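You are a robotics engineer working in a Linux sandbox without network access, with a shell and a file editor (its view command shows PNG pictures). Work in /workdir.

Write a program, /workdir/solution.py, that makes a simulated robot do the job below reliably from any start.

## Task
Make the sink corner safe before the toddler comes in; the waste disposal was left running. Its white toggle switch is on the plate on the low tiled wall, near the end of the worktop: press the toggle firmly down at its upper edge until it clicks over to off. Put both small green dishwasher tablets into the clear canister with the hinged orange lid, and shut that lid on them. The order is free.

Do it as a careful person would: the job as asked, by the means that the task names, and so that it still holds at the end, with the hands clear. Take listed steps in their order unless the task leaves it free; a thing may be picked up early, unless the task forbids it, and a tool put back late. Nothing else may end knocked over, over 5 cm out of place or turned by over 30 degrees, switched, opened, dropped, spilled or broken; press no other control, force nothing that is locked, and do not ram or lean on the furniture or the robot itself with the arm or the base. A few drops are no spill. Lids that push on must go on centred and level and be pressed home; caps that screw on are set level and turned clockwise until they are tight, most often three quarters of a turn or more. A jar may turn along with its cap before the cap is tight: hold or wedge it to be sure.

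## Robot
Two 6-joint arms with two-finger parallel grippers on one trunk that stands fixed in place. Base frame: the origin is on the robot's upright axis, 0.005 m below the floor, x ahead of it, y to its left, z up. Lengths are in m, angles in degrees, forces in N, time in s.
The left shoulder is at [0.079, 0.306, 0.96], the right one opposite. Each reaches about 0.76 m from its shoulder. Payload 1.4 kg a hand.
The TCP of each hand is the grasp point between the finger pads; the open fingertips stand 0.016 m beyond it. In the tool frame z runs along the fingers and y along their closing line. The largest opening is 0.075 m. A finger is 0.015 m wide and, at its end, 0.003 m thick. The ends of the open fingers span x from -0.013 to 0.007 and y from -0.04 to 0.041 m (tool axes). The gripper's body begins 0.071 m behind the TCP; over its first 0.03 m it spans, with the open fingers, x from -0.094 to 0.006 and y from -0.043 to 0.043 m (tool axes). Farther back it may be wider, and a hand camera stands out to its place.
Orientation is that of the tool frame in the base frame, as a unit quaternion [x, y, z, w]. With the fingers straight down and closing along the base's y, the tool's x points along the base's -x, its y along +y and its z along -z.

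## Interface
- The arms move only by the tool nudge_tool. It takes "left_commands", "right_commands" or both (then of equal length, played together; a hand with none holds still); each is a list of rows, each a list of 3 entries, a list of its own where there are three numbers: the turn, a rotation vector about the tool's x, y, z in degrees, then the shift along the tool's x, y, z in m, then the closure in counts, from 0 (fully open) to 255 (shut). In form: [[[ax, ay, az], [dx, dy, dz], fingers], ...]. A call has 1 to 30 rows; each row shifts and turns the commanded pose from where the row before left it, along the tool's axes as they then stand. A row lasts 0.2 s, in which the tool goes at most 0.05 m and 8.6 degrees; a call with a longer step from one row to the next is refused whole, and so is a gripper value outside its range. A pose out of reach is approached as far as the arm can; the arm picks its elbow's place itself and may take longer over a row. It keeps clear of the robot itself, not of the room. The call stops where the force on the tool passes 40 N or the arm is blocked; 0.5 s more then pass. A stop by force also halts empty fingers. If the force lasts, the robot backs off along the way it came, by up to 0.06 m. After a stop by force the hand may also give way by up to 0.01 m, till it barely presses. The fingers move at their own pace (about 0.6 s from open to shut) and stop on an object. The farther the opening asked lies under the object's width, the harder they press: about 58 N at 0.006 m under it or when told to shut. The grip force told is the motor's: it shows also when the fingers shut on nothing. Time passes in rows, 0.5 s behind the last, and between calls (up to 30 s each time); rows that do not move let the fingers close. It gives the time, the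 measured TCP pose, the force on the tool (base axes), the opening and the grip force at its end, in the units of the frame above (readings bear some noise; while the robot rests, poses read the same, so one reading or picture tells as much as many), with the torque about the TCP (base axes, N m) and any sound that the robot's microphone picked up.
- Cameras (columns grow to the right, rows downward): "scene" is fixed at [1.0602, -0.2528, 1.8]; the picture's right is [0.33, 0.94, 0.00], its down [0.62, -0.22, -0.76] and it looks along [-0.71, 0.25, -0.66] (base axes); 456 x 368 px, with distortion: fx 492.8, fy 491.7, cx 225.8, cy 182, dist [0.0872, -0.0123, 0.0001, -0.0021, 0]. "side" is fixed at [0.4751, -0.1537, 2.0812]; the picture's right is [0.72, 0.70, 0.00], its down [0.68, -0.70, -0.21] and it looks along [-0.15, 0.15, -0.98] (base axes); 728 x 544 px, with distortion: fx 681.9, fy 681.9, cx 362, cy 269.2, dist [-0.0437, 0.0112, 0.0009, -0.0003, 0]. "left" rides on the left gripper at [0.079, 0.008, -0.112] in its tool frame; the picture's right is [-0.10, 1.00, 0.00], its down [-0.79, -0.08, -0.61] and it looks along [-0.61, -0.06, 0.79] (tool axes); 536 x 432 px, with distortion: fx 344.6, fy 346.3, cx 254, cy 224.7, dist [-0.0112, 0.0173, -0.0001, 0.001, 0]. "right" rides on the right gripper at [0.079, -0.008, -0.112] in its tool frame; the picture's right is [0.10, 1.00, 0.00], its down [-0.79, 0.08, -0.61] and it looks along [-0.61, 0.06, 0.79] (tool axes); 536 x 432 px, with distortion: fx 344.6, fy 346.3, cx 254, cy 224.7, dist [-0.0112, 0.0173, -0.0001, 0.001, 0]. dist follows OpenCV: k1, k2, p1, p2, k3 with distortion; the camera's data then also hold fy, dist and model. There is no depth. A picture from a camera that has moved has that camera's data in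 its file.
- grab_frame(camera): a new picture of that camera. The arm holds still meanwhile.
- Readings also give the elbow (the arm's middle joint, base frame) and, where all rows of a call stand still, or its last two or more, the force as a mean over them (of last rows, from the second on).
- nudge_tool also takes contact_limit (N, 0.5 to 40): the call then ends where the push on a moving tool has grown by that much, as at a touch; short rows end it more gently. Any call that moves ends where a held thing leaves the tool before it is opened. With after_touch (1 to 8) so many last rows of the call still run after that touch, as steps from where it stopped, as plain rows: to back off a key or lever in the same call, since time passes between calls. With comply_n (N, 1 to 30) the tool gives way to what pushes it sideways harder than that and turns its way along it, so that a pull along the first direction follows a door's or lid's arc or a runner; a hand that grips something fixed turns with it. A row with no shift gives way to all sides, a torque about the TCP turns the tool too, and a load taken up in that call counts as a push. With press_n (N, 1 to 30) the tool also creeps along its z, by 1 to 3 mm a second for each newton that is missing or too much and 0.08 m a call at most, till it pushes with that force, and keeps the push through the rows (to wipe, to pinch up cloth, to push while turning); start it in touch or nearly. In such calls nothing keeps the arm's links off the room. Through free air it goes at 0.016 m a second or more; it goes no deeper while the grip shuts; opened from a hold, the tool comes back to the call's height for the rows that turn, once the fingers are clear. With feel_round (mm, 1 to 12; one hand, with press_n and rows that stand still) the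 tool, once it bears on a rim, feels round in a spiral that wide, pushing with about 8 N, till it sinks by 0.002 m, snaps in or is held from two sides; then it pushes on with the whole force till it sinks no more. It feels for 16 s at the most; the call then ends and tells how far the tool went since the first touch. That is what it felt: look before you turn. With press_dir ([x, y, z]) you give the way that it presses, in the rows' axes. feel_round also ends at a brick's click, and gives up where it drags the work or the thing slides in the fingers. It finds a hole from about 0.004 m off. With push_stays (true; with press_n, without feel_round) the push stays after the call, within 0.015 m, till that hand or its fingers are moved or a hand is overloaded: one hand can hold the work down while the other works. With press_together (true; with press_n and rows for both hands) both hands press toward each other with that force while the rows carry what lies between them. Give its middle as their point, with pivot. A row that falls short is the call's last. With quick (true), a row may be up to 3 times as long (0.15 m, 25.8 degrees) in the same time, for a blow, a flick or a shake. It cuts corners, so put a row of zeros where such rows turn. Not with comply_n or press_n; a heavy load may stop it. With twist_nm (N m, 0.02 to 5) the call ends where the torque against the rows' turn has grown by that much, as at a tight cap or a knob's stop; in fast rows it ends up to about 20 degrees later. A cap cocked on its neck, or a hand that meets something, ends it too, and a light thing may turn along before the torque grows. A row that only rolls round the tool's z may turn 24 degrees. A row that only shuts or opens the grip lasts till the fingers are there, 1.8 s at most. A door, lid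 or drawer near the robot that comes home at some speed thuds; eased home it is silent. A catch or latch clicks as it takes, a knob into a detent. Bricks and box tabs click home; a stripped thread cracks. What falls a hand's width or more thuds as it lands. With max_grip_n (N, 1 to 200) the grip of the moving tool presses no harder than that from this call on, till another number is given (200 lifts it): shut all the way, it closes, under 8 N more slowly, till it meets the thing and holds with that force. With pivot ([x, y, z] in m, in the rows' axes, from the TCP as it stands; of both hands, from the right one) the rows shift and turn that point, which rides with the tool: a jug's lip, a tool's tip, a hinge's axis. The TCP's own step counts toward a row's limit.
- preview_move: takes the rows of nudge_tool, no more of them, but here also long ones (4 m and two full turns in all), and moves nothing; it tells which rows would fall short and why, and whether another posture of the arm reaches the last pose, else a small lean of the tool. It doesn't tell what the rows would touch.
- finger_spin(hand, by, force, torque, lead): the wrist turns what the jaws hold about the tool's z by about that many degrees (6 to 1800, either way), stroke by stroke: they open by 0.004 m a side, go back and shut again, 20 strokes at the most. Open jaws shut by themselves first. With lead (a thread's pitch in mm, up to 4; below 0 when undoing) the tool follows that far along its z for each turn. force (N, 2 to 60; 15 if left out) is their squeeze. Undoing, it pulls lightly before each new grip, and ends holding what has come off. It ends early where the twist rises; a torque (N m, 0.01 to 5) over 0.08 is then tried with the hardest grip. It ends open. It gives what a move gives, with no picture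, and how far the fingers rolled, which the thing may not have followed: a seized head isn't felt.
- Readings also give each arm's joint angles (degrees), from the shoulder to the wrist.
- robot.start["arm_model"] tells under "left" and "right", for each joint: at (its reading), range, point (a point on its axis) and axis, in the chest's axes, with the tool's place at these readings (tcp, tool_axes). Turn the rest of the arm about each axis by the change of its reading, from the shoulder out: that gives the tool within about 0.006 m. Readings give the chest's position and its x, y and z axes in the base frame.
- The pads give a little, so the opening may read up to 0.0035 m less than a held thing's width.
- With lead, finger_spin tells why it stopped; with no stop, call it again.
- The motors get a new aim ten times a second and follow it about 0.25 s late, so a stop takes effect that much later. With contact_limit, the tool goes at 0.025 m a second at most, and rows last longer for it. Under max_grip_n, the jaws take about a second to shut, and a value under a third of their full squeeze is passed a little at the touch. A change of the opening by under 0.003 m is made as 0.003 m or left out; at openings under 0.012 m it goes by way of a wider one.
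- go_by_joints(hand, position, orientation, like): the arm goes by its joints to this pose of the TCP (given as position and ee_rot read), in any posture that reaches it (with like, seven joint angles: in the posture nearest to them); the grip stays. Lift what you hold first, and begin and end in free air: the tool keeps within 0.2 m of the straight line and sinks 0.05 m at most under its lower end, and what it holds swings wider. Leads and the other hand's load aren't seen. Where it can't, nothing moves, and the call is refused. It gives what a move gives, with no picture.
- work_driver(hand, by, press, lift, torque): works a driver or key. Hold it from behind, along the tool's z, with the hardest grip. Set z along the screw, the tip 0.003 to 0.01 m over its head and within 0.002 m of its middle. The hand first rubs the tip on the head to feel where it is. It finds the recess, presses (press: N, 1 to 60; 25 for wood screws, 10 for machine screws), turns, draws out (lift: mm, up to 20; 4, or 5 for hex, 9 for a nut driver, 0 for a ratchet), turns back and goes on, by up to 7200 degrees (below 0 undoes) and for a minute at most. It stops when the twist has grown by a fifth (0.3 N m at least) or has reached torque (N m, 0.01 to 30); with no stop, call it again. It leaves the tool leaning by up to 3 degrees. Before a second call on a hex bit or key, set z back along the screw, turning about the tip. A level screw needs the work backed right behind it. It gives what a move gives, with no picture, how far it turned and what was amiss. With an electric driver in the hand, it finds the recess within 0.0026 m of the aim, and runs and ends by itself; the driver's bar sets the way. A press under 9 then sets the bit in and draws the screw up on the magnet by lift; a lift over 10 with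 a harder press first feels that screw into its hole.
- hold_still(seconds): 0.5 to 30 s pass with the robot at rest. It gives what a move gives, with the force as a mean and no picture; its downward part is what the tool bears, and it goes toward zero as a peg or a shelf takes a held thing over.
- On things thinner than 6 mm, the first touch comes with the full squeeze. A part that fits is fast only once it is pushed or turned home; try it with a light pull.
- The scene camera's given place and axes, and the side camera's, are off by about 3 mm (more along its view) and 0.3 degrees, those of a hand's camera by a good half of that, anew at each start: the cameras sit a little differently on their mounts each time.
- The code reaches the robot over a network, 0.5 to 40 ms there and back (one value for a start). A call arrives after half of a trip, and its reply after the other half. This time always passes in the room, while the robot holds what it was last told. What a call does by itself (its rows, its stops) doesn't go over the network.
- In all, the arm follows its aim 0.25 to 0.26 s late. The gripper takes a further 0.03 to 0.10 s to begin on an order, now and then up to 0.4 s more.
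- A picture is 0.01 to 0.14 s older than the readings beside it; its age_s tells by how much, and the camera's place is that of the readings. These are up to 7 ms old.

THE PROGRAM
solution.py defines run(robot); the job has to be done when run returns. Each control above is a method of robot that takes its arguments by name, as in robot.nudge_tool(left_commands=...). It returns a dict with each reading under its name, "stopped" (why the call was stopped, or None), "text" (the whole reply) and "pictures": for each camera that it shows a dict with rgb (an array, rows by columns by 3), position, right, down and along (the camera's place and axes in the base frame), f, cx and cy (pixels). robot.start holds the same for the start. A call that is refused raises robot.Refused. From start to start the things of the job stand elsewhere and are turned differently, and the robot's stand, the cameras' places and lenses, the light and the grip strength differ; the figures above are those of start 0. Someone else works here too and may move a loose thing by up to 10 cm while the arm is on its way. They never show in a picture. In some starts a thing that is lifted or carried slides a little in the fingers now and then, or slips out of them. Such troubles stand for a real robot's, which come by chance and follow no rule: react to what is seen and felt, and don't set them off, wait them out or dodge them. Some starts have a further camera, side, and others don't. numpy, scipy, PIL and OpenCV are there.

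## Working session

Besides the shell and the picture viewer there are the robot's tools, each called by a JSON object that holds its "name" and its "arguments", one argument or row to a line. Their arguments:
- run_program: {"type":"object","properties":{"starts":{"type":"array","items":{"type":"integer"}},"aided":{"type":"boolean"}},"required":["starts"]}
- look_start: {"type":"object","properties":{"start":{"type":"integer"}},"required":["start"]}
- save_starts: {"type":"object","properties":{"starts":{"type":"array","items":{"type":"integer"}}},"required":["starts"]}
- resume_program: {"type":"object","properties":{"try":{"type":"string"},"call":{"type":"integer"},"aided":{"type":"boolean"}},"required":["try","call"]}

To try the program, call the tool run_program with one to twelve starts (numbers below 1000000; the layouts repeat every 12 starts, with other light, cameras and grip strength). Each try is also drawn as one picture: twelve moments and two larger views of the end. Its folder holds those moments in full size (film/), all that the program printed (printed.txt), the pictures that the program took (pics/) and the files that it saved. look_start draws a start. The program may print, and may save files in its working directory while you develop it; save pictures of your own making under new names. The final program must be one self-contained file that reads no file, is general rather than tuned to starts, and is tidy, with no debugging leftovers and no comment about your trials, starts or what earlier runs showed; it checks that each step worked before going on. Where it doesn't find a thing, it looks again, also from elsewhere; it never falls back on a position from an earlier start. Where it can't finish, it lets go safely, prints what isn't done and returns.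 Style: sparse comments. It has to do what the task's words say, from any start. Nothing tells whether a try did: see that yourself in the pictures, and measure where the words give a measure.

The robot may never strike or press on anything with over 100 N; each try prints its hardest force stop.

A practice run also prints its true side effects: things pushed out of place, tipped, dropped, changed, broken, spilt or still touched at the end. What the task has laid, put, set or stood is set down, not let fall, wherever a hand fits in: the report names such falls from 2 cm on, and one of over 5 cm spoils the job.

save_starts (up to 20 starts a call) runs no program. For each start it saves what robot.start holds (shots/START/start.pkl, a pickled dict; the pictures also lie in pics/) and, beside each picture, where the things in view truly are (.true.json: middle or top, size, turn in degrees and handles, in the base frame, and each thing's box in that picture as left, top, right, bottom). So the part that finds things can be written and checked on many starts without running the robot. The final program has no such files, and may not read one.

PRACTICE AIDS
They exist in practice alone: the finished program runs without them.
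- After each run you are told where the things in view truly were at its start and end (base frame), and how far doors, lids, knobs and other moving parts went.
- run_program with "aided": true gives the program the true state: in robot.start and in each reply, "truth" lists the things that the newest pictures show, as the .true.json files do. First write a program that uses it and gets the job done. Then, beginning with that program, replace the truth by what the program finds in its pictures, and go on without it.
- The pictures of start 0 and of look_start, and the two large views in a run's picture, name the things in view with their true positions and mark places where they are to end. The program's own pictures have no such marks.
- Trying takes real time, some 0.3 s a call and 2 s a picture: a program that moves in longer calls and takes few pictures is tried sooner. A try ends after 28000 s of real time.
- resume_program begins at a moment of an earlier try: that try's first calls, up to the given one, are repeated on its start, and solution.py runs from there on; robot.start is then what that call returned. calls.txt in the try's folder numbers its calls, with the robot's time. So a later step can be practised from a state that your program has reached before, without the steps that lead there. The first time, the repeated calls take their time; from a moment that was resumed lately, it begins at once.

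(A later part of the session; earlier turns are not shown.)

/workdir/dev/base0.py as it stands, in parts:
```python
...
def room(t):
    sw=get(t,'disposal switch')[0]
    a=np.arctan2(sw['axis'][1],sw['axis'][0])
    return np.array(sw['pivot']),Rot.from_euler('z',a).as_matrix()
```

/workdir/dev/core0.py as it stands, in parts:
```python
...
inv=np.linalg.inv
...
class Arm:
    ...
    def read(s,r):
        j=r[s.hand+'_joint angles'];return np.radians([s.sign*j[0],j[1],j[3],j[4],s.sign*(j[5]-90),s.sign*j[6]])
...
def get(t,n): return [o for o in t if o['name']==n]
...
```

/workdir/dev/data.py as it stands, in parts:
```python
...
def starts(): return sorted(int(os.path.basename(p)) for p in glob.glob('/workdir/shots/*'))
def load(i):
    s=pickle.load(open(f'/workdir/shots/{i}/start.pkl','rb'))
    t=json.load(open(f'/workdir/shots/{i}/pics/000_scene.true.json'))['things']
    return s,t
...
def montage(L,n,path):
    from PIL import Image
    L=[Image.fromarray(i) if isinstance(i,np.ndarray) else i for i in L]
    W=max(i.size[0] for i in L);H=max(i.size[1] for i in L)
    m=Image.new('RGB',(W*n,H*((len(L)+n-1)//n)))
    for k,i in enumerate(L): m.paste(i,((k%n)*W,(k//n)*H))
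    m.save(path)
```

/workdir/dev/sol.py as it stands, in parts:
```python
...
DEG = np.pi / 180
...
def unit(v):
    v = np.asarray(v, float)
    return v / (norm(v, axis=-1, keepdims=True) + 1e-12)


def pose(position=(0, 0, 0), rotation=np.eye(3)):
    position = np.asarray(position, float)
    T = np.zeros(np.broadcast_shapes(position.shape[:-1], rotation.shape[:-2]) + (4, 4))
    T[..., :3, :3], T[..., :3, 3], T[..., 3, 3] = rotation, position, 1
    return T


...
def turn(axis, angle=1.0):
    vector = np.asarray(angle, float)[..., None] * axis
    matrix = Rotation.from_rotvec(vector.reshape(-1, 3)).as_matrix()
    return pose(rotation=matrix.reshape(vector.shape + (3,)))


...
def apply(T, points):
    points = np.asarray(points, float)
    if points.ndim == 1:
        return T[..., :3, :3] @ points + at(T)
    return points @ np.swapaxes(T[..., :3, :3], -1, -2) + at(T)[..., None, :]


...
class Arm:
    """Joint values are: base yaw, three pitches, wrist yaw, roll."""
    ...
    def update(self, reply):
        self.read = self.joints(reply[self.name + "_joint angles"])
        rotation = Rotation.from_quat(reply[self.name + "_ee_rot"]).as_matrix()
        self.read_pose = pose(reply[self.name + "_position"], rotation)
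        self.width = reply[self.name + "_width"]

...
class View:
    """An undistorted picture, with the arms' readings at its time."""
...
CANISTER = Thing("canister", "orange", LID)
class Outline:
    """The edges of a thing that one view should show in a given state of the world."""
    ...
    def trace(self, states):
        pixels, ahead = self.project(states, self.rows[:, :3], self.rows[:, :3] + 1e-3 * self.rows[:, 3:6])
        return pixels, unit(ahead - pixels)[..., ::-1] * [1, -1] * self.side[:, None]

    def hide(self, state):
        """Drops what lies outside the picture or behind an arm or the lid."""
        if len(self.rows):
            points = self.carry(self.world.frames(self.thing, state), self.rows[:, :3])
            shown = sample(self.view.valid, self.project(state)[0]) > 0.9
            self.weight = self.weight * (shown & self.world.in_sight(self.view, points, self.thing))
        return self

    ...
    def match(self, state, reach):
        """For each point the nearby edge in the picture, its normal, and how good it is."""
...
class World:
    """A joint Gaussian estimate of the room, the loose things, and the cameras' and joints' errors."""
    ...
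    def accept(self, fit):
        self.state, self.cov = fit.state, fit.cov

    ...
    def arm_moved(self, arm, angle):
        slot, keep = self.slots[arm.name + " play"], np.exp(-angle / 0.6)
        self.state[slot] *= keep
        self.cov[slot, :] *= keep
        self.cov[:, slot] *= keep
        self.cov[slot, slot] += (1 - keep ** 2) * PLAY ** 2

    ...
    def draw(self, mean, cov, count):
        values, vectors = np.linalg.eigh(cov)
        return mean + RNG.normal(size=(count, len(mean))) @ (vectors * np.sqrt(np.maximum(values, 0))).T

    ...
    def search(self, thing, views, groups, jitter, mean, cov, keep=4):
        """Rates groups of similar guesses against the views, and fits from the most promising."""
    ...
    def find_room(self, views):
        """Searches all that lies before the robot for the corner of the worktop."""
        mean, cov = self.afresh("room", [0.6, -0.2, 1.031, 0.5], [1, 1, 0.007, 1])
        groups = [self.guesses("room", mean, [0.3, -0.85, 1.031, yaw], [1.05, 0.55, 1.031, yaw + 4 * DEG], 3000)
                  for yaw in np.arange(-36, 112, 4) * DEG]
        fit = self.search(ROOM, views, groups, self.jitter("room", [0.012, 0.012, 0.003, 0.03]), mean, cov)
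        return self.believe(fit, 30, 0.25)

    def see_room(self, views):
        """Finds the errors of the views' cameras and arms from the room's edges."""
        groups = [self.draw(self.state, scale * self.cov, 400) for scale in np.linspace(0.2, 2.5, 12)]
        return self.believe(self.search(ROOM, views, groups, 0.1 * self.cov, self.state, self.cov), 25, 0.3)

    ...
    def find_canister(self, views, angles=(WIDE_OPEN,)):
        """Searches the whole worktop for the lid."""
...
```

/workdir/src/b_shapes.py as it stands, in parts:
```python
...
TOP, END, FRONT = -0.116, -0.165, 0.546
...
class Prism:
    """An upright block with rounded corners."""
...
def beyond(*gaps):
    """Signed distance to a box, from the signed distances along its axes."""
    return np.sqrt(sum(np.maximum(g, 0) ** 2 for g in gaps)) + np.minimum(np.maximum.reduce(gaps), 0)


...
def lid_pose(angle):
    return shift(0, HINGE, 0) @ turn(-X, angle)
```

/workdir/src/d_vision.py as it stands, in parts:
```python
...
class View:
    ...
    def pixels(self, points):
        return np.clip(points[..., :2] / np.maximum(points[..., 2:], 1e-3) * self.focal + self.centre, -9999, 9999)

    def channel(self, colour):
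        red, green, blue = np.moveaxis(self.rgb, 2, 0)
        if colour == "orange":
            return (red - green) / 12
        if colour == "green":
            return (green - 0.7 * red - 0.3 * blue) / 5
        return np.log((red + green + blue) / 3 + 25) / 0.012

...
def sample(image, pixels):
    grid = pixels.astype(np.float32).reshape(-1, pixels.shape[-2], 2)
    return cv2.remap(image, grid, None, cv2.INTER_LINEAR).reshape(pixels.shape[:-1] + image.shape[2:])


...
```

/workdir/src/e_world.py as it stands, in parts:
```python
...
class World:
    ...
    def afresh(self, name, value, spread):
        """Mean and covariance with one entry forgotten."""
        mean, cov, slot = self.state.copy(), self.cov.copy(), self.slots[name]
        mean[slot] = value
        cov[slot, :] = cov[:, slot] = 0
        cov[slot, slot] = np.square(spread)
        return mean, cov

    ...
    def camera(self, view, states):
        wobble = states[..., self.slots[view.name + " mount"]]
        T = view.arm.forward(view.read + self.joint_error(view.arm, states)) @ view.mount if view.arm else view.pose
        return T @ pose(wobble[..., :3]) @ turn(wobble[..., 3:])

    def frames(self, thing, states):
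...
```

```bash
cd /workdir && cat dev/core0.py dev/data.py dev/build.py dev/t_start.py
```

```text
import pickle
import numpy as np
import cv2
from scipy.spatial.transform import Rotation as Rot
np.set_printoptions(precision=4,suppress=True,linewidth=200)
HANDS=('left','right')
def unit(v):
    v=np.asarray(v,float);return v/np.linalg.norm(v,axis=-1,keepdims=True)
def frame(z,x):
    z=unit(z);x=np.asarray(x,float);x=unit(x-z*(x*z).sum(-1,keepdims=True));z=np.broadcast_to(z,x.shape)
    return np.stack([x,np.cross(z,x),z],-1)
def turn(axis,a):
    a=np.asarray(a,float);R=np.zeros(a.shape+(3,3));i,j=(axis+1)%3,(axis+2)%3
    R[...,axis,axis]=1;R[...,i,i]=R[...,j,j]=np.cos(a);R[...,j,i]=np.sin(a);R[...,i,j]=-np.sin(a);return R
def place(p,R=np.eye(3)):
    p=np.asarray(p,float);T=np.zeros(np.broadcast_shapes(p.shape[:-1],R.shape[:-2])+(4,4));T[...,:3,:3]=R;T[...,:3,3]=p;T[...,3,3]=1;return T
def apply(T,P):
    P=np.asarray(P,float)
    if P.ndim==1: return T[...,:3,:3]@P+T[...,:3,3]
    return P@np.swapaxes(T[...,:3,:3],-1,-2)+T[...,None,:3,3]
inv=np.linalg.inv
def rod(a,b,r,n): return np.c_[np.linspace(a,b,n),np.full(n,r)]
LO=np.radians([-148,-88,16,-88,-88,-118]);HI=np.radians([148,118,175,88,88,118])
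BODY=[rod([0,0,.08],[0,0,.264],.05,4),np.r_[rod([-.06,0,.03],[-.06,0,.245],.045,5)],np.array([[-.03,0,.07,.045]]),
 np.r_[rod([-.044,0,-.16],[-.044,0,-.1],.055,2),rod([0,0,-.14],[.079,0,-.112],.02,3),rod([-.02,.04,-.06],[0,.04,0.005],.015,3),rod([-.02,-.04,-.06],[0,-.04,0.005],.015,3)]]
class Arm:
    def __init__(s,hand):
        s.hand=hand;s.sign=-1 if hand=='left' else 1;s.base=np.array([.06,-.3*s.sign,.96])
    def read(s,r):
        j=r[s.hand+'_joint angles'];return np.radians([s.sign*j[0],j[1],j[3],j[4],s.sign*(j[5]-90),s.sign*j[6]])
    def frames(s,q):
        q=np.asarray(q)
        A=place(s.base,turn(2,q[...,0]))@place([.02,0,0],turn(1,q[...,1]))
        B=A@place([0,0,.264],turn(1,q[...,2]));C=B@place([-.06,0,.245],turn(1,q[...,3]))
        return A,B,C,C@place([0,0,.074],turn(0,q[...,4])@turn(2,q[...,5]))@place([.044,0,.1663])
    def fk(s,q): return s.frames(q)[3]
    def ik(s,T):
        w=apply(T,[-.044,0,-.1663])-s.base;psi=np.arctan2(w[...,1],w[...,0]);M=turn(2,-psi)@T[...,:3,:3]
        b=np.arcsin(np.clip(-M[...,1,2],-1,1));t=np.arctan2(M[...,0,2],M[...,2,2]);c=np.arctan2(M[...,1,0],M[...,1,1])
        r=np.hypot(w[...,0],w[...,1])-.02-.074*np.sin(t);h=w[...,2]-.074*np.cos(t);L1,L2=.264,np.hypot(.06,.245)
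        e=np.arccos(np.clip((r*r+h*h-L1*L1-L2*L2)/(2*L1*L2),-1,1));a2=np.arctan2(r,h)-np.arctan2(L2*np.sin(e),L1+L2*np.cos(e));a3=e+np.arctan2(.06,.245)
        return np.stack([psi,a2,a3,(t-a2-a3+np.pi)%(2*np.pi)-np.pi,b,c],-1)
    def spheres(s,q): return np.concatenate([apply(T,b[:,:3]) for T,b in zip(s.frames(q),BODY)],-2),np.concatenate([b[:,3] for b in BODY])
def slack(q): return np.minimum(q-LO,HI-q).min(-1)
ROOM=np.array([[[-.165,-.01,-1.1],[2,.548,-.1155]],[[-.155,-.125,-1.1],[2,-.005,.1]],[[-.165,-.6,.075],[2,.013,.11]],[[-.16,-.6,.1],[.01,-.02,.55]],
 [[-2,-.7,-1.1],[-.53,-.17,1]],[[-2,-1,-1.1],[2,-.54,1]],[[.255,0,-.2],[1,.36,.15]],[[-.13,.5,-.36],[.5,.62,-.27]]])
SELF=np.array([[[-.06,-.42,.84],[.175,.42,.9]],[[-.07,-.03,.9],[0,.03,1.7]],[[-.1,-.1,0],[.1,.1,.9]]])
def boxes(P,B):
    d=np.abs(P[...,None,:]-B.mean(1))-(B[:,1]-B[:,0])/2
    return (np.linalg.norm(np.maximum(d,0),axis=-1)+np.minimum(d.max(-1),0)).min(-1)
def get(t,n): return [o for o in t if o['name']==n]
class Bot:
    def __init__(s,robot):
        s.robot=robot;s.r=robot.start;s.arm={h:Arm(h) for h in HANDS};s.cmd={h:s.pose(h) for h in HANDS};s.grip={h:0 for h in HANDS};s.log=[];s.loud=False
        t=s.r['truth'];sw=get(t,'disposal switch')[0];s.room=place(sw['pivot'],turn(2,np.arctan2(sw['axis'][1],sw['axis'][0])))
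        c=get(t,'vacuum canister')[0];s.can=place(c['centre'],turn(2,np.radians(c['yaw'])));s.rng=np.random.default_rng(0);s.truth=t
    def pose(s,h): return place(s.r[h+'_position'],Rot.from_quat(s.r[h+'_ee_rot']).as_matrix())
    def clear(s,h,q):
        P,r=s.arm[h].spheres(q);o=s.arm['left' if h=='right' else 'right'];Q,ro=o.spheres(o.read(s.r))
        d=np.minimum(boxes(apply(inv(s.room),P),ROOM),boxes(P,SELF))
        d=np.minimum(d,boxes(apply(inv(s.can),P),np.array([[[-.065,-.067,-.05],[.065,.067,.045]],[[-.067,.06,.04],[.067,.17,.19]]])))
        return (np.minimum(d,(np.linalg.norm(P[...,None,:]-Q,axis=-1)-ro).min(-1))-r).min(-1)
    def plan(s,h,a,b,m=.02):
        ca,cb=s.clear(h,a),s.clear(h,b)
        def ok(u,v):
            q=np.linspace(u,v,int(np.abs(u-v).max()/.04)+2)
            need=np.minimum(m,np.minimum(ca-.003+.03*np.abs(q-a).max(1),cb-.003+.03*np.abs(q-b).max(1)))
            return (s.clear(h,q)>=need).all()
        if ok(a,b): return [a,b]
        A,B=[(a,None)],[(b,None)]
        for it in range(4000):
            X,Y=(A,B) if it%2 else (B,A)
            q=s.rng.uniform(LO,HI);i=np.argmin([np.abs(n[0]-q)@[1,1,1,.5,.4,.2] for n in X]);d=q-X[i][0];q=X[i][0]+d*min(1,.5/np.abs(d).max())
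            if not ok(X[i][0],q): continue
            X.append((q,i));j=np.argmin([np.abs(n[0]-q)@[1,1,1,.5,.4,.2] for n in Y])
            if ok(q,Y[j][0]):
                def back(T,i):
                    o=[]
                    while i is not None: o.append(T[i][0]);i=T[i][1]
                    return o
                P=back(X,len(X)-1)[::-1]+back(Y,j)
                if X is B: P=P[::-1]
                for k in range(100):
                    i,j=sorted(s.rng.integers(0,len(P)-1,2))
                    if i==j: continue
                    u=P[i]+(P[i+1]-P[i])*s.rng.random();v=P[j]+(P[j+1]-P[j])*s.rng.random()
                    if ok(u,v): P=P[:i+1]+[u,v]+P[j+1:]
                return P
        raise RuntimeError('no path')
    def send(s,h,Ts,**k):
        for i in range(0,len(Ts),30):
            rows=[]
            for T in Ts[i:i+30]:
                D=inv(s.cmd[h])@T;rows.append([np.degrees(Rot.from_matrix(D[:3,:3]).as_rotvec()).tolist(),D[:3,3].tolist(),s.grip[h]]);s.cmd[h]=T
            s.r=s.robot.nudge_tool(**{h+'_commands':rows},**k)
            E=s.pose(h);ex={k:v for k,v in s.r.items() if 'reach' in k or 'sound' in k or 'heard' in k}
            if s.loud or s.r['stopped'] or ex: print(h[0],len(rows),'t',s.r['t'],'err',(1000*(E-T)[:3,3]).round(1),'dq',np.degrees(s.arm[h].read(s.r)-s.arm[h].ik(T)).round(1),s.r[h+'_wrist_force'],s.r['stopped'] or '',ex or '')
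            if s.r['stopped']: s.cmd[h]=E;return False
        return True
    def go(s,h,b,v=.03):
        A=s.arm[h];P=s.plan(h,A.ik(s.cmd[h]),b)
        q=np.concatenate([np.linspace(u,w,40) for u,w in zip(P,P[1:])]);T=A.fk(q)
        c=np.r_[0,np.cumsum(np.maximum.reduce([np.linalg.norm(np.diff(T[:,:3,3],axis=0),axis=1)/v,Rot.from_matrix((inv(T[:-1])@T[1:])[:,:3,:3]).magnitude()/(v*3),np.abs(np.diff(q,axis=0)).max(1)/(v*3)])+1e-9)]
        n=int(np.ceil(c[-1]))+2;w=np.minimum(1,np.minimum(np.arange(1,n+1),np.arange(n,0,-1))/3);u=np.cumsum(w)/w.sum()*c[-1]
        return s.send(h,list(A.fk(np.stack([np.interp(u,c,q[:,i]) for i in range(6)],1))))
    def snap(s,c,tag=''):
        r=s.robot.grab_frame(camera=c);s.truth=r['truth'];s.log.append(dict(cam=c,tag=tag,pic=r['pictures'][c],r={k:v for k,v in s.r.items() if k!='pictures'},truth=r['truth']));return r['pictures'][c]
    def view(s,h,target,src,dist,m=.03):
        A=s.arm[h];n=6000;g=s.rng
        d=unit(unit(src)+g.normal(size=(n,3))*g.random((n,1))*.5);c=target+d*dist*g.uniform(.9,1.2,(n,1))
        R=frame(-d,g.normal(size=(n,3)))@turn(1,np.radians(22));T=place(c,R)@place([-.079,0,.112]);q=A.ik(T)
        k=slack(q)>.08;q=q[k];sc=d[k]@unit(src)-.02*np.abs(q[:,5]);sc[s.clear(h,q)<m]=-9
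        if not len(sc) or sc.max()<-5: print('no view');return False
        s.go(h,q[sc.argmax()]);s.send(h,[s.cmd[h]]);return True
import pickle,json,glob,os
import numpy as np
def starts(): return sorted(int(os.path.basename(p)) for p in glob.glob('/workdir/shots/*'))
def load(i):
    s=pickle.load(open(f'/workdir/shots/{i}/start.pkl','rb'))
    t=json.load(open(f'/workdir/shots/{i}/pics/000_scene.true.json'))['things']
    return s,t
def get(t,n): return [o for o in t if o['name']==n]
def room(t):
    sw=get(t,'disposal switch')[0]
    a=np.arctan2(sw['axis'][1],sw['axis'][0])
    R=np.array([[np.cos(a),-np.sin(a),0],[np.sin(a),np.cos(a),0],[0,0,1]])
    return np.array(sw['pivot']),R,np.degrees(a)
def proj(p,X):
    X=np.asarray(X,float)-p['position']
    x=X@p['right'];y=X@p['down'];z=X@p['along']
    x=x/z;y=y/z;r2=x*x+y*y
    k1,k2,p1,p2,k3=p['dist']
    g=1+k1*r2+k2*r2*r2+k3*r2**3
    return np.stack([p['cx']+p['f']*(x*g+2*p1*x*y+p2*(r2+2*x*x)),p['cy']+p['fy']*(y*g+p1*(r2+2*y*y)+2*p2*x*y)],-1)
def montage(L,n,path):
    from PIL import Image
    L=[Image.fromarray(i) if isinstance(i,np.ndarray) else i for i in L]
    W=max(i.size[0] for i in L);H=max(i.size[1] for i in L)
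    m=Image.new('RGB',(W*n,H*((len(L)+n-1)//n)))
    for k,i in enumerate(L): m.paste(i,((k%n)*W,(k//n)*H))
    m.save(path)
import glob,sys
src=''.join(open(f).read() for f in sorted(glob.glob('/workdir/src/*.py')))
open('/workdir/dev/sol.py','w').write(src)
if len(sys.argv)>1:
    extra=''.join(open('/workdir/dev/'+f).read() for f in sys.argv[1:] if f!='final')
    open('/workdir/solution.py','w').write(src+extra)
from sol import *
import data,time,sys
np.set_printoptions(precision=1,suppress=True,linewidth=200)
def one(a):
    i,cams=a
    s,t=data.load(i);o,R,yaw=data.room(t)
    arms={h:Arm(h,s) for h in('left','right')};w=World(arms);V=[View(c,s['pictures'][c],arms) for c in cams]
    t0=time.time();ok=w.find_room(V);f=w.last;w.accept(f);t1=time.time()
    e=np.r_[(w['room'][:3]-o)*1e3,w['room'][3]/DEG-yaw]
    ok2=w.find_canister(V);g=w.last;w.accept(g);c=data.get(t,'vacuum canister')[0];T=w.where(CANISTER)
    e2=np.r_[(apply(T,[0,0,-.044])-c['centre'])*1e3,wrap(np.arctan2(T[1,0],T[0,0])-c['yaw']*DEG)/DEG]
    if not(ok and ok2) or norm(e[:3])>22 or abs(e[3])>1.5 or norm(e2[:3])>22 or abs(e2[3])>8: print(i,cams,ok,e,'%.0f %.2f'%(f.support,f.share),ok2,e2,'%.0f %.2f'%(g.support,g.share),flush=True)
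    return np.r_[e,f.support,100*f.share,f.surprise,e2,g.support,100*g.share,g.surprise,t1-t0,time.time()-t1]
if __name__=='__main__':
    from multiprocessing import Pool
    r=np.array(Pool(2).map(one,[(i,sys.argv[1].split(',')) for i in data.starts()[:int(sys.argv[2])]]))
    print(np.array([r.min(0),np.median(r,0),r.std(0),r.max(0)]))
```

```bash
cd /workdir && cat solution.py | tail -50; ls runs/007_start4 runs/007_start4/pics | head -80; cat shots/0/pics/000_scene.true.json | python3 -c "
import json,sys
d=json.load(sys.stdin)
for t in d['things']: print(t)
print({k:v for k,v in d.items() if k!='things'})"
```

```text
            if s.r['stopped']: s.cmd[h]=E;return False
        return True
    def go(s,h,b,v=.03):
        A=s.arm[h];P=s.plan(h,A.ik(s.cmd[h]),b)
        q=np.concatenate([np.linspace(u,w,40) for u,w in zip(P,P[1:])]);T=A.fk(q)
        c=np.r_[0,np.cumsum(np.maximum.reduce([np.linalg.norm(np.diff(T[:,:3,3],axis=0),axis=1)/v,Rot.from_matrix((inv(T[:-1])@T[1:])[:,:3,:3]).magnitude()/(v*3),np.abs(np.diff(q,axis=0)).max(1)/(v*3)])+1e-9)]
        n=int(np.ceil(c[-1]))+2;w=np.minimum(1,np.minimum(np.arange(1,n+1),np.arange(n,0,-1))/3);u=np.cumsum(w)/w.sum()*c[-1]
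        return s.send(h,list(A.fk(np.stack([np.interp(u,c,q[:,i]) for i in range(6)],1))))
    def snap(s,c,tag=''):
        r=s.robot.grab_frame(camera=c);s.truth=r['truth'];s.log.append(dict(cam=c,tag=tag,pic=r['pictures'][c],r={k:v for k,v in s.r.items() if k!='pictures'},truth=r['truth']));return r['pictures'][c]
    def view(s,h,target,src,dist,m=.03):
        A=s.arm[h];n=6000;g=s.rng
        d=unit(unit(src)+g.normal(size=(n,3))*g.random((n,1))*.5);c=target+d*dist*g.uniform(.9,1.2,(n,1))
        R=frame(-d,g.normal(size=(n,3)))@turn(1,np.radians(22));T=place(c,R)@place([-.079,0,.112]);q=A.ik(T)
        k=slack(q)>.08;q=q[k];sc=d[k]@unit(src)-.02*np.abs(q[:,5]);sc[s.clear(h,q)<m]=-9
        if not len(sc) or sc.max()<-5: print('no view');return False
        s.go(h,q[sc.argmax()]);s.send(h,[s.cmd[h]]);return True
KN=None
def state(b):
    t=b.r['truth'];c=get(t,'vacuum canister')[0]
    print('    lid',[x['now'] for x in get(t,'vacuum canister lid')],c['centre'],c['yaw'],c['tilt'],'sw',[x['now'] for x in get(t,'disposal switch')],{k:v for k,v in b.r.items() if k not in b.robot.start and 'allow' not in k})
def run(robot):
    b=Bot(robot);g=np.random.default_rng(1)
    try:
        home=np.radians([0,-35,125,30,0,0])
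        b.go('left',home);b.go('right',home)
        for h in HANDS:
            for i in range(12):
                src=[g.uniform(-1,-.1),1,g.uniform(.2,1.)]
                if b.view(h,apply(b.room,[0,0,-.04]),b.room[:3,:3]@src,g.uniform(.2,.35) if h=='right' else g.uniform(.4,.55)): b.snap(h,'cal')
            b.go(h,home)
        h='right';A=b.arm[h];b.grip[h]=255
        lid=get(robot.start['truth'],'vacuum canister lid')[0];H=place(lid['pivot'],b.can[:3,:3])
        def pt(a,n,u=.12):
            a=np.radians(a);return apply(H,[.03,-u*np.cos(a)+n*np.sin(a),u*np.sin(a)+n*np.cos(a)])
        def T(a,n):
            f=a/100;az=np.radians(50+35*f);pi=np.radians(45-45*f)
            return place(pt(a,n),frame([np.cos(az)*np.cos(pi),np.sin(az)*np.cos(pi),-np.sin(pi)],[-.3,0,-1]))@place([0,0,-.016])
        T0=T(100,.05);T1=place([-.01,-.07,0])@T0
        print(np.degrees(A.ik(np.array([T1,T0,T(50,.016),T(0,.016)]))).round())
        b.go(h,A.ik(T1));b.loud=True;b.send(h,[place(np.array([-.01,-.07,0])*k)@T0 for k in np.linspace(.9,0,10)]);state(b);b.snap(h,'lid')
        b.send(h,[T(100,n) for n in np.linspace(.045,.016,6)]);state(b)
        for a in range(100,0,-10):
            b.send(h,[T(x,.016) for x in np.linspace(a-2.5,a-10,4)]);state(b)
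            if a in(80,40,10): b.snap(h,'lid');b.snap('scene','lid')
        for n in np.arange(.012,-.02,-.005):
            b.send(h,[T(0,n)]);state(b)
        b.send(h,[T(0,n) for n in np.linspace(-.01,.06,6)]);state(b);b.snap(h,'lid');b.snap('scene','lid')
    finally:
        pickle.dump(b.log,open('log.pkl','wb'))
runs/007_start4:
calls.txt
film
film.png
log.pkl
pics
printed.txt
solution.py

runs/007_start4/pics:
000_left.json
000_left.png
000_right.json
000_right.png
000_scene.json
000_scene.png
000_side.json
000_side.png
007_left.json
007_left.png
011_left.json
011_left.png
014_left.json
014_left.png
018_left.json
018_left.png
021_left.json
021_left.png
025_left.json
025_left.png
028_left.json
028_left.png
032_left.json
032_left.png
036_left.json
036_left.png
040_left.json
040_left.png
043_left.json
043_left.png
047_left.json
047_left.png
052_right.json
052_right.png
056_right.json
056_right.png
059_right.json
059_right.png
063_right.json
063_right.png
066_right.json
066_right.png
070_right.json
070_right.png
073_right.json
073_right.png
078_right.json
078_right.png
083_right.json
083_right.png
087_right.json
087_right.png
090_right.json
090_right.png
094_right.json
094_right.png
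099_right.json
099_right.png
105_right.json
105_right.png
106_scene.json
106_scene.png
111_right.json
111_right.png
112_scene.json
112_scene.png
116_right.json
116_right.png
117_scene.json
117_scene.png
{'name': 'disposal switch', 'centre': [0.476, -0.261, 1.039], 'handles': [[0.476, -0.253, 1.042]], 'moves': 'turns', 'axis': [1.0, 0.01, 0.0], 'pivot': [0.476, -0.272, 1.035], 'now': 40.0, 'shut_open': [0.0, 40.0], 'box': [118, 291, 126, 299]}
{'name': 'dishwasher tablet', 'centre': [0.588, 0.18, 0.928], 'size': [0.036, 0.026, 0.015], 'yaw': 57.0, 'tilt': 0, 'foot_top_z': [0.92, 0.935], 'box': [341, 307, 361, 323]}
{'name': 'vacuum canister', 'centre': [0.454, 0.03, 0.969], 'size': [0.125, 0.13, 0.088], 'yaw': 20.0, 'tilt': 1, 'foot_top_z': [0.924, 1.014], 'box': [222, 234, 296, 313]}
{'name': 'dishwasher tablet', 'centre': [0.514, 0.233, 0.928], 'size': [0.036, 0.026, 0.015], 'yaw': -48.0, 'tilt': 0, 'foot_top_z': [0.92, 0.935], 'box': [346, 271, 363, 290]}
{'name': 'vacuum canister lid', 'centre': [0.424, 0.112, 1.078], 'handles': [[0.42, 0.122, 1.155]], 'moves': 'turns', 'axis': [-0.94, -0.34, 0.0], 'pivot': [0.432, 0.092, 1.013], 'now': 100.0, 'shut_open': [0.0, 100.0], 'box': [264, 177, 321, 255]}
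{'name': 'dishwasher start button', 'centre': [0.398, 0.263, 0.796], 'handles': [[0.398, 0.265, 0.796]], 'moves': 'slides', 'axis': [0.01, -1.0, 0.0], 'now': -0.0, 'shut_open': [0.0, 0.002]}
{'name': 'vacuum canister pump', 'centre': [0.399, 0.18, 1.053], 'handles': [[0.397, 0.185, 1.052]], 'moves': 'slides', 'axis': [0.34, -0.92, 0.18], 'now': -0.0, 'shut_open': [0.0, 0.03], 'box': [313, 200, 325, 219]}
{'name': 'drying mat', 'centre': [0.51, 0.042, 0.923], 'corners': [[0.325, -0.045, 0.924], [0.692, -0.073, 0.925], [0.701, 0.127, 0.925], [0.337, 0.144, 0.923]], 'top_z': 0.938, 'own_corners': [[0.692, -0.073, 0.925], [0.701, 0.127, 0.925], [0.337, 0.144, 0.923], [0.325, -0.045, 0.924]], 'lies_open': 0.97, 'box': [208, 238, 340, 342]}
{'time_s': 0.0}
```

View /workdir/start0/pics/000_scene.png

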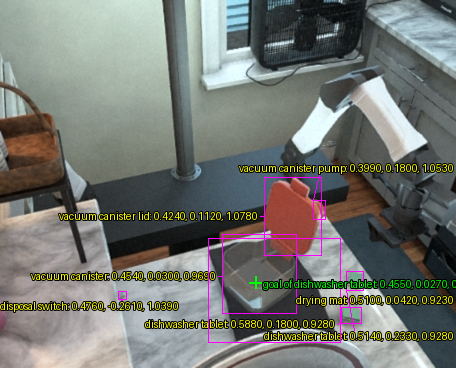

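View /workdir/start0/pics/000_side.png

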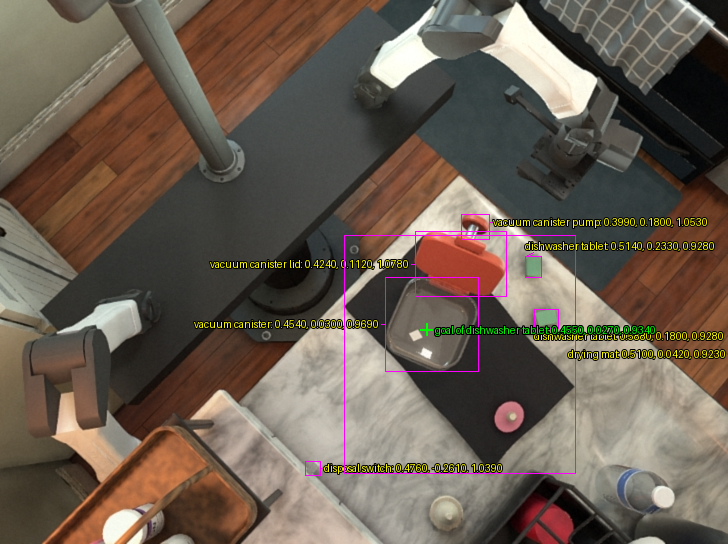

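```bash
cd /workdir && cat > dev/logs.py <<'E'
from sol import *
import pickle,data
np.set_printoptions(precision=2,suppress=True,linewidth=200)
def load(run,start):
    s,t=data.load(start);L=pickle.load(open(f'/workdir/runs/{run}/log.pkl','rb'))
    arms={h:Arm(h,s) for h in('left','right')};w=World(arms);V0=[View(c,s['pictures'][c],arms) for c in ('scene','side')]
    V=[]
    for e in L:
        for a in arms.values(): a.update(e['r'])
        v=View(e['cam'],e['pic'],arms);v.tag=e['tag'];v.truth=e['truth'];V.append(v)
    return s,t,w,V0,V
def overlay(w,v,things,k=2,state=None,crop=None):
    state=w.state if state is None else state
    im=cv2.resize(np.clip(v.rgb,0,255).astype(np.uint8),None,fx=k,fy=k,interpolation=cv2.INTER_CUBIC);P=[]
    for th in things:
        o=Outline(w,th,v,state).hide(state)
        if not len(o.rows): continue
        p,n=o.trace(state);f,_,m=o.match(state,1.5)
        for a,wt,mm in zip(p,o.weight,m):
            if wt>0:
                cv2.circle(im,tuple(np.round(((a+.5)*k-.5)*8).astype(int)),10,(0,255,0) if mm>.3 else (255,255,0) if mm>.1 else (0,0,255),-1,cv2.LINE_AA,3);P.append(a)
    if crop and P:
        c=(np.min(P,0)+np.max(P,0))/2*k;x,y=np.clip(c-crop/2,0,np.array(im.shape[1::-1])-crop).astype(int);im=im[y:y+crop,x:x+crop]
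    return im
E
cat > dev/t_can.py <<'E'
from logs import *
s,t,w,V0,V=load('006_start4',4)
print(w.find_room(V0),w.last.share,w.find_canister(V0),w.last.share);w.accept(w.last);w.canister_seen=True
ims=[]
for v in V:
    if v.arm:
        w.arm_moved(v.arm,1)
        if v.tag=='switch': print(v.name,v.tag,w.see_room([v]),w.last.support,w.last.share,w.last.surprise,w[v.name+' offset']/DEG)
        if v.tag=='can':
            groups=[w.draw(w.state,sc*w.cov,400) for sc in (.5,1,2)]
            f=w.search(CANISTER,[v],groups,.1*w.cov,w.state,w.cov,2);w.accept(f);print(v.name,v.tag,f.support,f.share,f.surprise,w['canister'])
            ims.append(overlay(w,v,[CANISTER],2,crop=600))
data.montage(ims[:6],3,'/workdir/pics/a.png')
E
export OMP_NUM_THREADS=1 OPENBLAS_NUM_THREADS=1; python3 dev/build.py && cd dev && time python3 t_can.py
```

```text
True 0.5323235529700643 False 0.23159969866604743
right switch True 114.55239967308862 0.774002700493842 2.3101683212418918 [ 1.3  -1.32 -0.33 -0.23  1.08 -0.25]
right switch True 92.2216045835739 0.6877929141675436 3.6052437402364528 [ 1.01 -0.84 -0.81 -0.25  0.95 -0.36]
right switch True 86.58789019218905 0.7276293293461265 5.157698711130557 [ 1.1  -1.09 -0.32 -0.4   0.97 -0.34]
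right switch True 98.0550841314101 0.5906932779000609 2.1895269764688523 [ 1.08 -0.94 -0.39 -0.29  0.9  -0.14]
right can 12.943434149465128 0.23113275266902014 2.0021819422995826 [-0.08  0.33 -0.02  4.78 -0.01  0.01  1.75]
right can 6.342787561580091 0.08457050082106789 1.6373528894115945 [-0.08  0.33 -0.02  4.77 -0.01  0.01  1.75]
right can 11.297382532947747 0.2755459154377499 0.43796302911548385 [-0.08  0.33 -0.02  4.77 -0.01  0.01  1.75]
left can 18.35479654650566 0.21850948269649595 1.077655472329664 [-0.08  0.33 -0.02  4.77 -0.01  0.01  1.75]
left can 8.934390491992026 0.1395998514373754 10.184661555039394 [-0.08  0.33 -0.02  4.77 -0.02  0.01  1.75]
left can 12.05971925208941 0.19770031560802312 4.563905577690144 [-0.08  0.33 -0.02  4.77 -0.02  0.01  1.75]
real	0m14.626s
user	0m15.157s
sys	0m0.503s
```

View /workdir/pics/a.png

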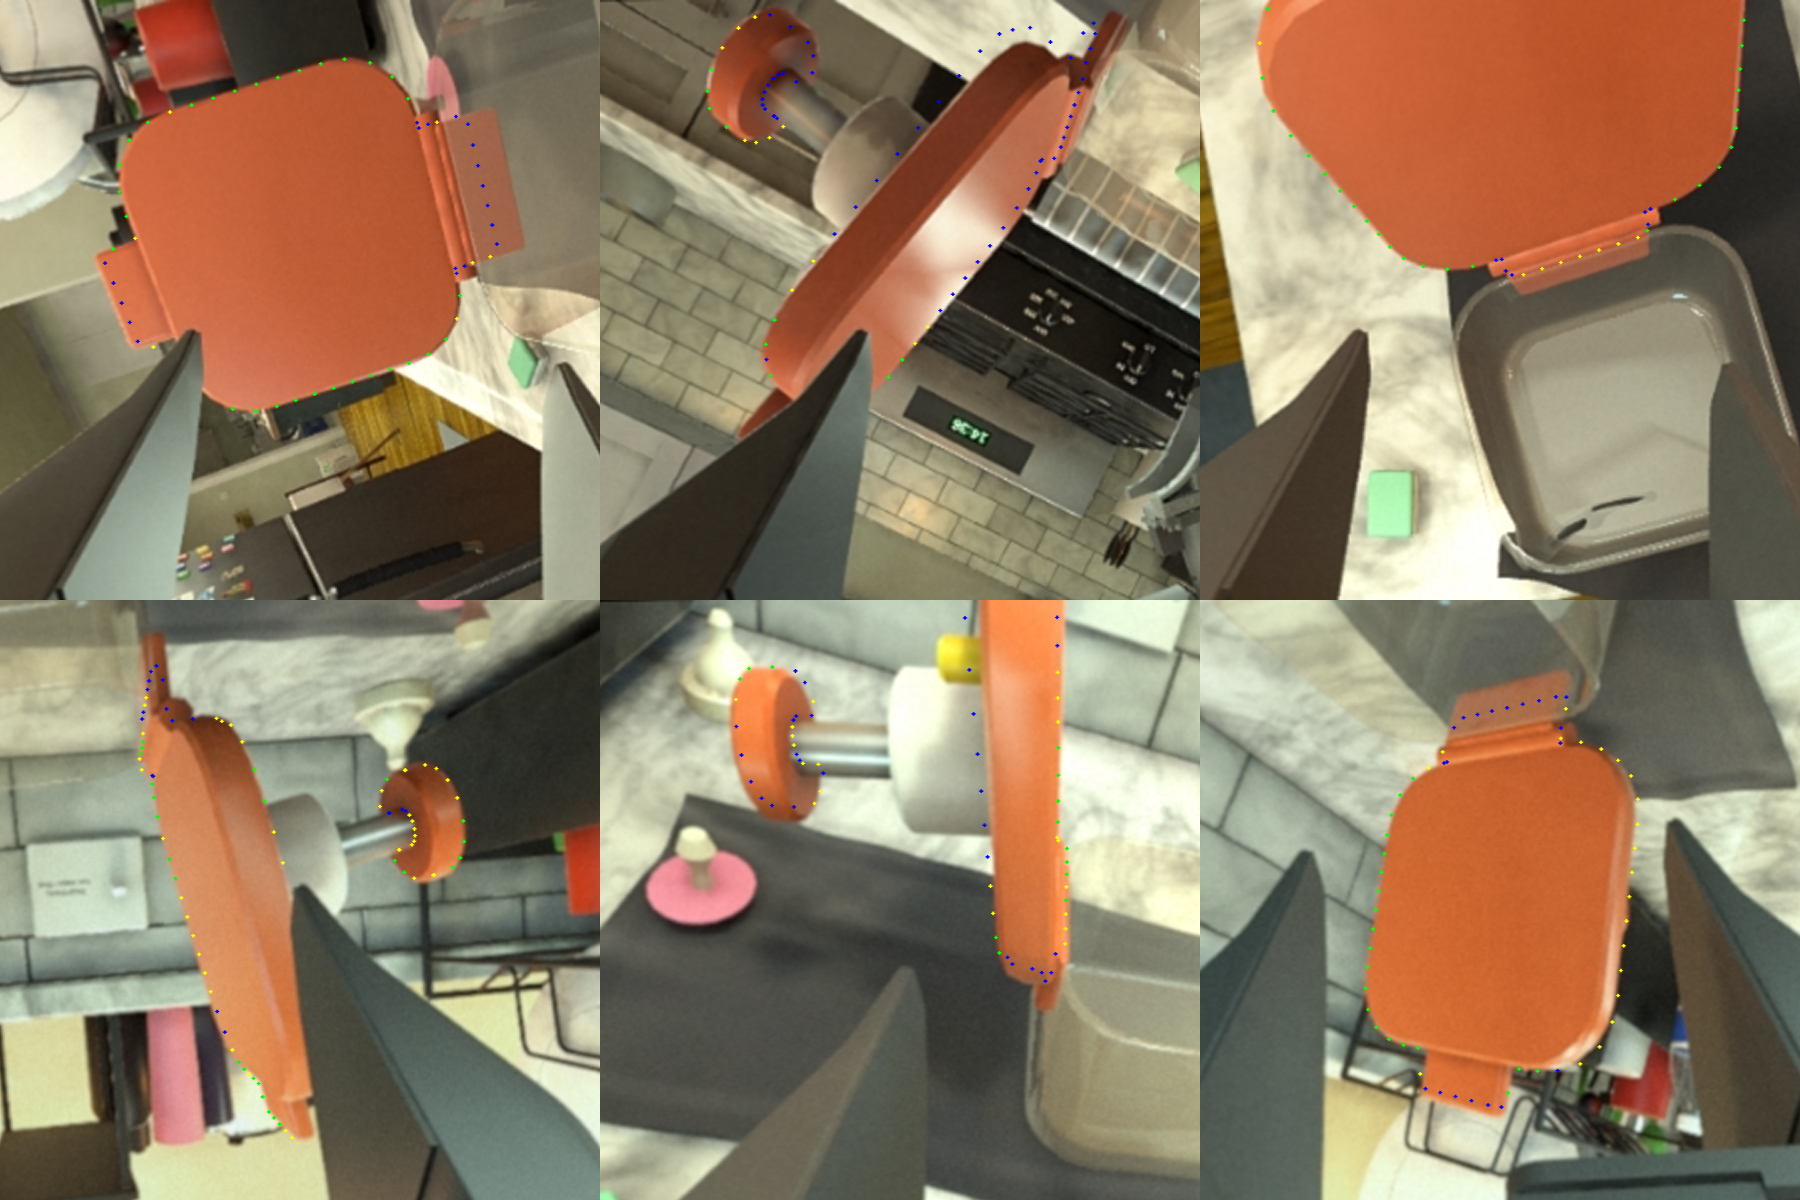

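```bash
cd /workdir && cat > dev/fit_lid.py <<'E'
from logs import *
from scipy.optimize import least_squares
items=[]
for run in('006_start4','007_start4'):
    s,t,w,V0,V=load(run,4)
    o,R,yaw=data.room(t);c=data.get(t,'vacuum canister')[0];lid=data.get(t,'vacuum canister lid')[0]
    w.state,w.cov=w.afresh('room',np.r_[o,yaw*DEG],[.0005,.0005,.0005,.004])
    w.state,w.cov=w.afresh('canister',np.r_[R.T@(np.array(c['centre'])+[0,0,.044]-o),(c['yaw']-yaw)*DEG,0,0,WIDE_OPEN],[.001,.001,.0005,.007,.015,.015,.003]);w.canister_seen=True
    for v in V:
        if not v.arm: continue
        w.arm_moved(v.arm,1)
        if v.tag in('switch','cal'): w.see_room([v])
        a=data.get(v.truth,'vacuum canister lid');ang=a[0]['now']*DEG if a else WIDE_OPEN
        w.state[w.slots['canister'][6]]=ang
        if v.tag in('can','lid'):
            f=w.search(CANISTER,[v],[w.draw(w.state,sc*w.cov,400) for sc in (.5,1,2)],.1*w.cov,w.state,w.cov,2)
            T=inv(w.frames(CANISTER,f.state)[0])@w.camera(v,f.state);items.append((v.rgb,v.valid,v.focal,v.centre,T,ang));print(run,v.tag,ang/DEG,f.share)
pickle.dump(items,open('lid_items.pkl','wb'))
E
cat > dev/fit_lid2.py <<'E'
from logs import *
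from scipy.optimize import least_squares
items=pickle.load(open('lid_items.pkl','rb'))
P0=dict(my=-.068,hx=.0645,hy=.0645,c=.028,z0=.0005,z1=.012,ins=.003,z2=.016,tx=.022,te=-.154,t0=.003,t1=.009,hr=.0035,hh=.03,ph=.028,pd=.03,py=.0665,pt=.0015,ky=-.056,kr=.02,k0=.08,k1=.091)
def parts(p):
    return [((0,p['my']),(p['hx'],p['hy']),p['c'],(p['z0'],p['z1']),1),((0,p['my']),(p['hx']-p['ins'],p['hy']-p['ins']),p['c']-p['ins'],(p['z0'],p['z2']),1),
     ((0,p['te']+.015),(p['tx'],.015),0,(p['t0'],p['t1']),1),((0,0),(p['hh'],p['hr']),0,(-p['hr'],p['hr']),1),((0,p['py']),(p['ph'],p['pt']),0,(-p['pd'],0),0),((0,p['ky']),(p['kr'],)*2,p['kr'],(p['k0'],p['k1']),1)]
def sd(p,P,ang):
    L=apply(inv(lid_pose(ang)),P.reshape(-1,3)).reshape(P.shape);D=[]
    for m,h,c,z,hg in parts(p):
        x,y,zz=np.moveaxis(L if hg else P,-1,0)
        D.append(beyond(beyond(abs(x-m[0])-h[0]+c,abs(y-m[1])-h[1]+c)-c,np.maximum(z[0]-zz,zz-z[1])))
    return np.min(D,0)
rays=[];pix=[]
for rgb,valid,f,c,T,ang in items:
    r,g,b=np.moveaxis(rgb,2,0);ch=cv2.GaussianBlur(r-g,(0,0),1);m=((r-g)/(r+g+20)>.13)&(r-g>28)
    dy,dx=np.gradient(ch);mag=np.hypot(dx,dy)
    C=np.concatenate([k[::4,0] for k in cv2.findContours(m.astype(np.uint8),cv2.RETR_EXTERNAL,cv2.CHAIN_APPROX_NONE)[0] if len(k)>60]);C=C[valid[C[:,1],C[:,0]]>0]
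    n=unit(np.c_[dx[C[:,1],C[:,0]],dy[C[:,1],C[:,0]]]);st=np.linspace(-4,4,33);M=sample(mag.astype(np.float32),C+st[:,None,None]*n)**4;C=C+((M*st[:,None]).sum(0)/M.sum(0))[:,None]*n;C=C[M.max(0)>4**4]
    d=unit(np.c_[(C-c)/f,np.ones(len(C))]);ts=np.linspace(.05,.45,200);D=sd(P0,apply(T,(ts[:,None,None]*d).reshape(-1,3)).reshape(200,-1,3),ang);k=abs(D.min(0))<.005;rays.append(d[k]);pix.append(C[k])
print([len(r) for r in rays])
keys=list(P0);x=np.r_[list(P0.values()),np.zeros(6*len(items))];x0=x.copy();n=len(keys)
def cams(x): return [pose(v[:3])@turn(v[3:])@it[4] for v,it in zip(x[n:].reshape(-1,6),items)]
for rep in range(10):
    p=dict(zip(keys,x));TS=[]
    for d,T,it in zip(rays,cams(x),items):
        ts=np.linspace(.05,.45,400);D=sd(p,apply(T,(ts[:,None,None]*d).reshape(-1,3)).reshape(400,-1,3),it[5]);TS.append(ts[D.argmin(0)]+np.linspace(-.002,.002,9)[:,None])
    def res(x):
        p=dict(zip(keys,x));o=[sd(p,apply(T,(ts[...,None]*d).reshape(-1,3)).reshape(9,-1,3),it[5]).min(0)/.0005 for d,T,it,ts in zip(rays,cams(x),items,TS) if len(d)]
        o=np.concatenate(o);sc=max(1,5-rep);o=np.sign(o)*sc*np.sqrt(np.log1p((o/sc)**2))
        return np.r_[o,(x-x0)[:n]/.002,((x[n:].reshape(-1,6))/[.0007,.0007,.0007,.005,.005,.005]).ravel()]
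    r=least_squares(res,x,x_scale=.001,max_nfev=3,diff_step=None);x=r.x;print(r.cost)
print({k:round(v*1e3,1) for k,v in zip(keys,x)});print(x[n:].reshape(-1,6)*1e3)
E
export OMP_NUM_THREADS=1 OPENBLAS_NUM_THREADS=1; cd dev && time python3 fit_lid.py && time python3 fit_lid2.py
```

```text
006_start4 can 100.0 0.21920568856443218
006_start4 can 100.0 0.07029134762316366
006_start4 can 100.0 0.24282665011954013
006_start4 can 100.0 0.2102868505777143
006_start4 can 100.0 0.2516086537352599
006_start4 can 100.0 0.2222726037577811
007_start4 lid 100.0 0.07244017159811746
007_start4 lid 64.9 0.08790451970911596
007_start4 lid -0.0 0.13939680154937173
007_start4 lid -0.0 0.15064581121726864
007_start4 lid -0.0 0.20121841520509934
[144, 117, 80, 135, 148, 154, 131, 140, 110, 140, 160]
2148.8877291241133
1666.603797987765
1396.2562122333534
1076.718977784465
622.655945989297
613.5630393318474
612.6295145141452
610.7240340246484
610.2352246712552
610.2312760174786
{'my': np.float64(-69.1), 'hx': np.float64(64.7), 'hy': np.float64(63.8), 'c': np.float64(29.8), 'z0': np.float64(-0.1), 'z1': np.float64(12.0), 'ins': np.float64(3.3), 'z2': np.float64(14.6), 'tx': np.float64(21.3), 'te': np.float64(-154.5), 't0': np.float64(5.3), 't1': np.float64(12.8), 'hr': np.float64(4.5), 'hh': np.float64(35.0), 'ph': np.float64(30.4), 'pd': np.float64(29.8), 'py': np.float64(66.0), 'pt': np.float64(2.4), 'ky': np.float64(-55.4), 'kr': np.float64(21.4), 'k0': np.float64(80.9), 'k1': np.float64(90.4)}
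[[  0.16  -0.88   1.51   6.19  -3.14   2.45]
 [  0.72   1.05  -1.81  18.43   3.82   4.73]
 [  0.92   0.23  -0.13  12.23  -3.15   5.94]
 [  0.79  -1.01   0.62  -7.94   3.87  16.23]
 [  1.09  -0.73   1.62  -8.66   7.52  13.44]
 [  0.12   0.31   0.8    1.69  -5.79  -1.45]
 [  1.06   0.37  -1.15  11.88   4.57   2.2 ]
 [  1.28   1.3   -0.53  16.11  -8.05   5.32]
 [ -0.27   1.02  -0.06  12.62 -15.49   2.26]
 [  0.8   -0.11  -0.31  10.3  -12.65   4.74]
 [  0.5    0.19  -0.23  14.44 -10.48   1.25]]
real	0m17.551s
user	0m17.239s
sys	0m0.879s

real	0m10.976s
user	0m10.828s
sys	0m0.107s
```

```bash
cd /workdir && python3 - <<'E'
import re
p='src/b_shapes.py';s=open(p).read()
a=s.index('LID = [');b=s.index('THICK = ')
s=s[:a]+'''LID = [
    Prism((0, -0.069), (0.0647, 0.0638), 0.03, (0, 0.012), True, True),
    Prism((0, -0.069), (0.0614, 0.0605), 0.0265, (0.012, 0.0146), True, True),
    Prism((0, -0.141), (0.0213, 0.0135), 0, (0.0053, 0.0128), True, True),           # tab
    Prism((0, 0), (0.035, 0.004), 0, (-0.004, 0.004), True, True),                   # hinge
    Prism((0, 0.066), (0.0304, 0.0024), 0, (-0.03, 0), True),                        # hinge plate
    Prism((0, -0.0555), (0.0214, 0.0214), 0.0214, (0.081, 0.0905), True, True),      # pump knob
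    Prism((0, -0.0555), (0.007, 0.007), 0.007, (0.045, 0.081), False, True),         # pump rod
    Prism((0, -0.0555), (0.022, 0.022), 0.022, (0.0146, 0.045), False, True),        # pump body
    Prism((0.036, -0.099), (0.009, 0.009), 0.009, (0.0146, 0.022), False, True),     # release button
    Prism((-0.036, -0.099), (0.005, 0.005), 0.005, (0.0146, 0.028), False, True),    # indicator peg
]

'''+s[b:]
open(p,'w').write(s)
p='src/d_vision.py';s=open(p).read()
s=s.replace('return (red - green) / 12','return 5 * (red - green) / np.sqrt(red + green + 40)')
s=s.replace('return (green - 0.7 * red - 0.3 * blue) / 5','return np.maximum(8 * (green - 0.7 * red - 0.3 * blue) / np.sqrt(red + green + 40), -2)')
open(p,'w').write(s)
E
python3 dev/build.py
cat > dev/t_green.py <<'E'
from logs import *
ims=[];R=[]
for i in data.starts():
    s,t=data.load(i);o,Rm,yaw=data.room(t);arms={h:Arm(h,s) for h in('left','right')}
    for c in('scene','side'):
        v=View(c,s['pictures'][c],arms)
        grid=np.stack(np.meshgrid(np.arange(END-.02,.5,.002),np.arange(0,FRONT+.02,.002),[TOP+.013]),-1)[:,:,0]
        px=v.pixels(apply(inv(v.pose)@pose(o,Rm),grid));valid=sample(v.valid,px);g=sample(v.channel('green'),px)
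        g=np.maximum(g-np.median(g[valid>0]),0)*valid
        r=cv2.GaussianBlur(g,(0,0),4)-cv2.GaussianBlur(g,(0,0),14);m=np.ones(r.shape,bool);vals=[]
        for tb in data.get(t,'dishwasher tablet'):
            d=norm(grid-Rm.T@(tb['centre']-o),axis=-1);vals.append(r[d<.02].max());m&=d>.035
        m&=~((grid[...,0]>.25)&(grid[...,1]<.27))
        R.append([i,c=='side',min(vals),max(vals),r[m].max()])
        if i<6: ims+=[sample(v.rgb,px).astype(np.uint8),cv2.cvtColor(np.clip(r*25,0,255).astype(np.uint8),cv2.COLOR_GRAY2RGB)]
R=np.array(R)
for k in(0,1): print(np.percentile(R[R[:,1]==k][:,2:],[0,5,10,25,50,75,95,100],axis=0).T)
data.montage(ims[:16],4,'/workdir/pics/a.png')
E
export OMP_NUM_THREADS=1 OPENBLAS_NUM_THREADS=1; cd dev && time python3 t_green.py
```

```text
[[ 4.88  9.42 10.64 11.86 13.05 14.14 15.33 16.26]
 [ 9.44 10.43 11.46 12.53 13.52 14.74 16.07 17.92]
 [ 0.13  0.68  0.94  1.34  1.81  2.22  3.72  5.83]]
[[ 6.97  9.99 11.5  12.81 13.77 14.45 16.48 17.48]
 [11.39 12.1  12.52 13.29 14.26 14.97 17.3  18.26]
 [ 0.95  1.07  1.21  1.46  1.77  2.08  2.62  3.13]]
real	0m4.101s
user	0m3.769s
sys	0m0.625s
```

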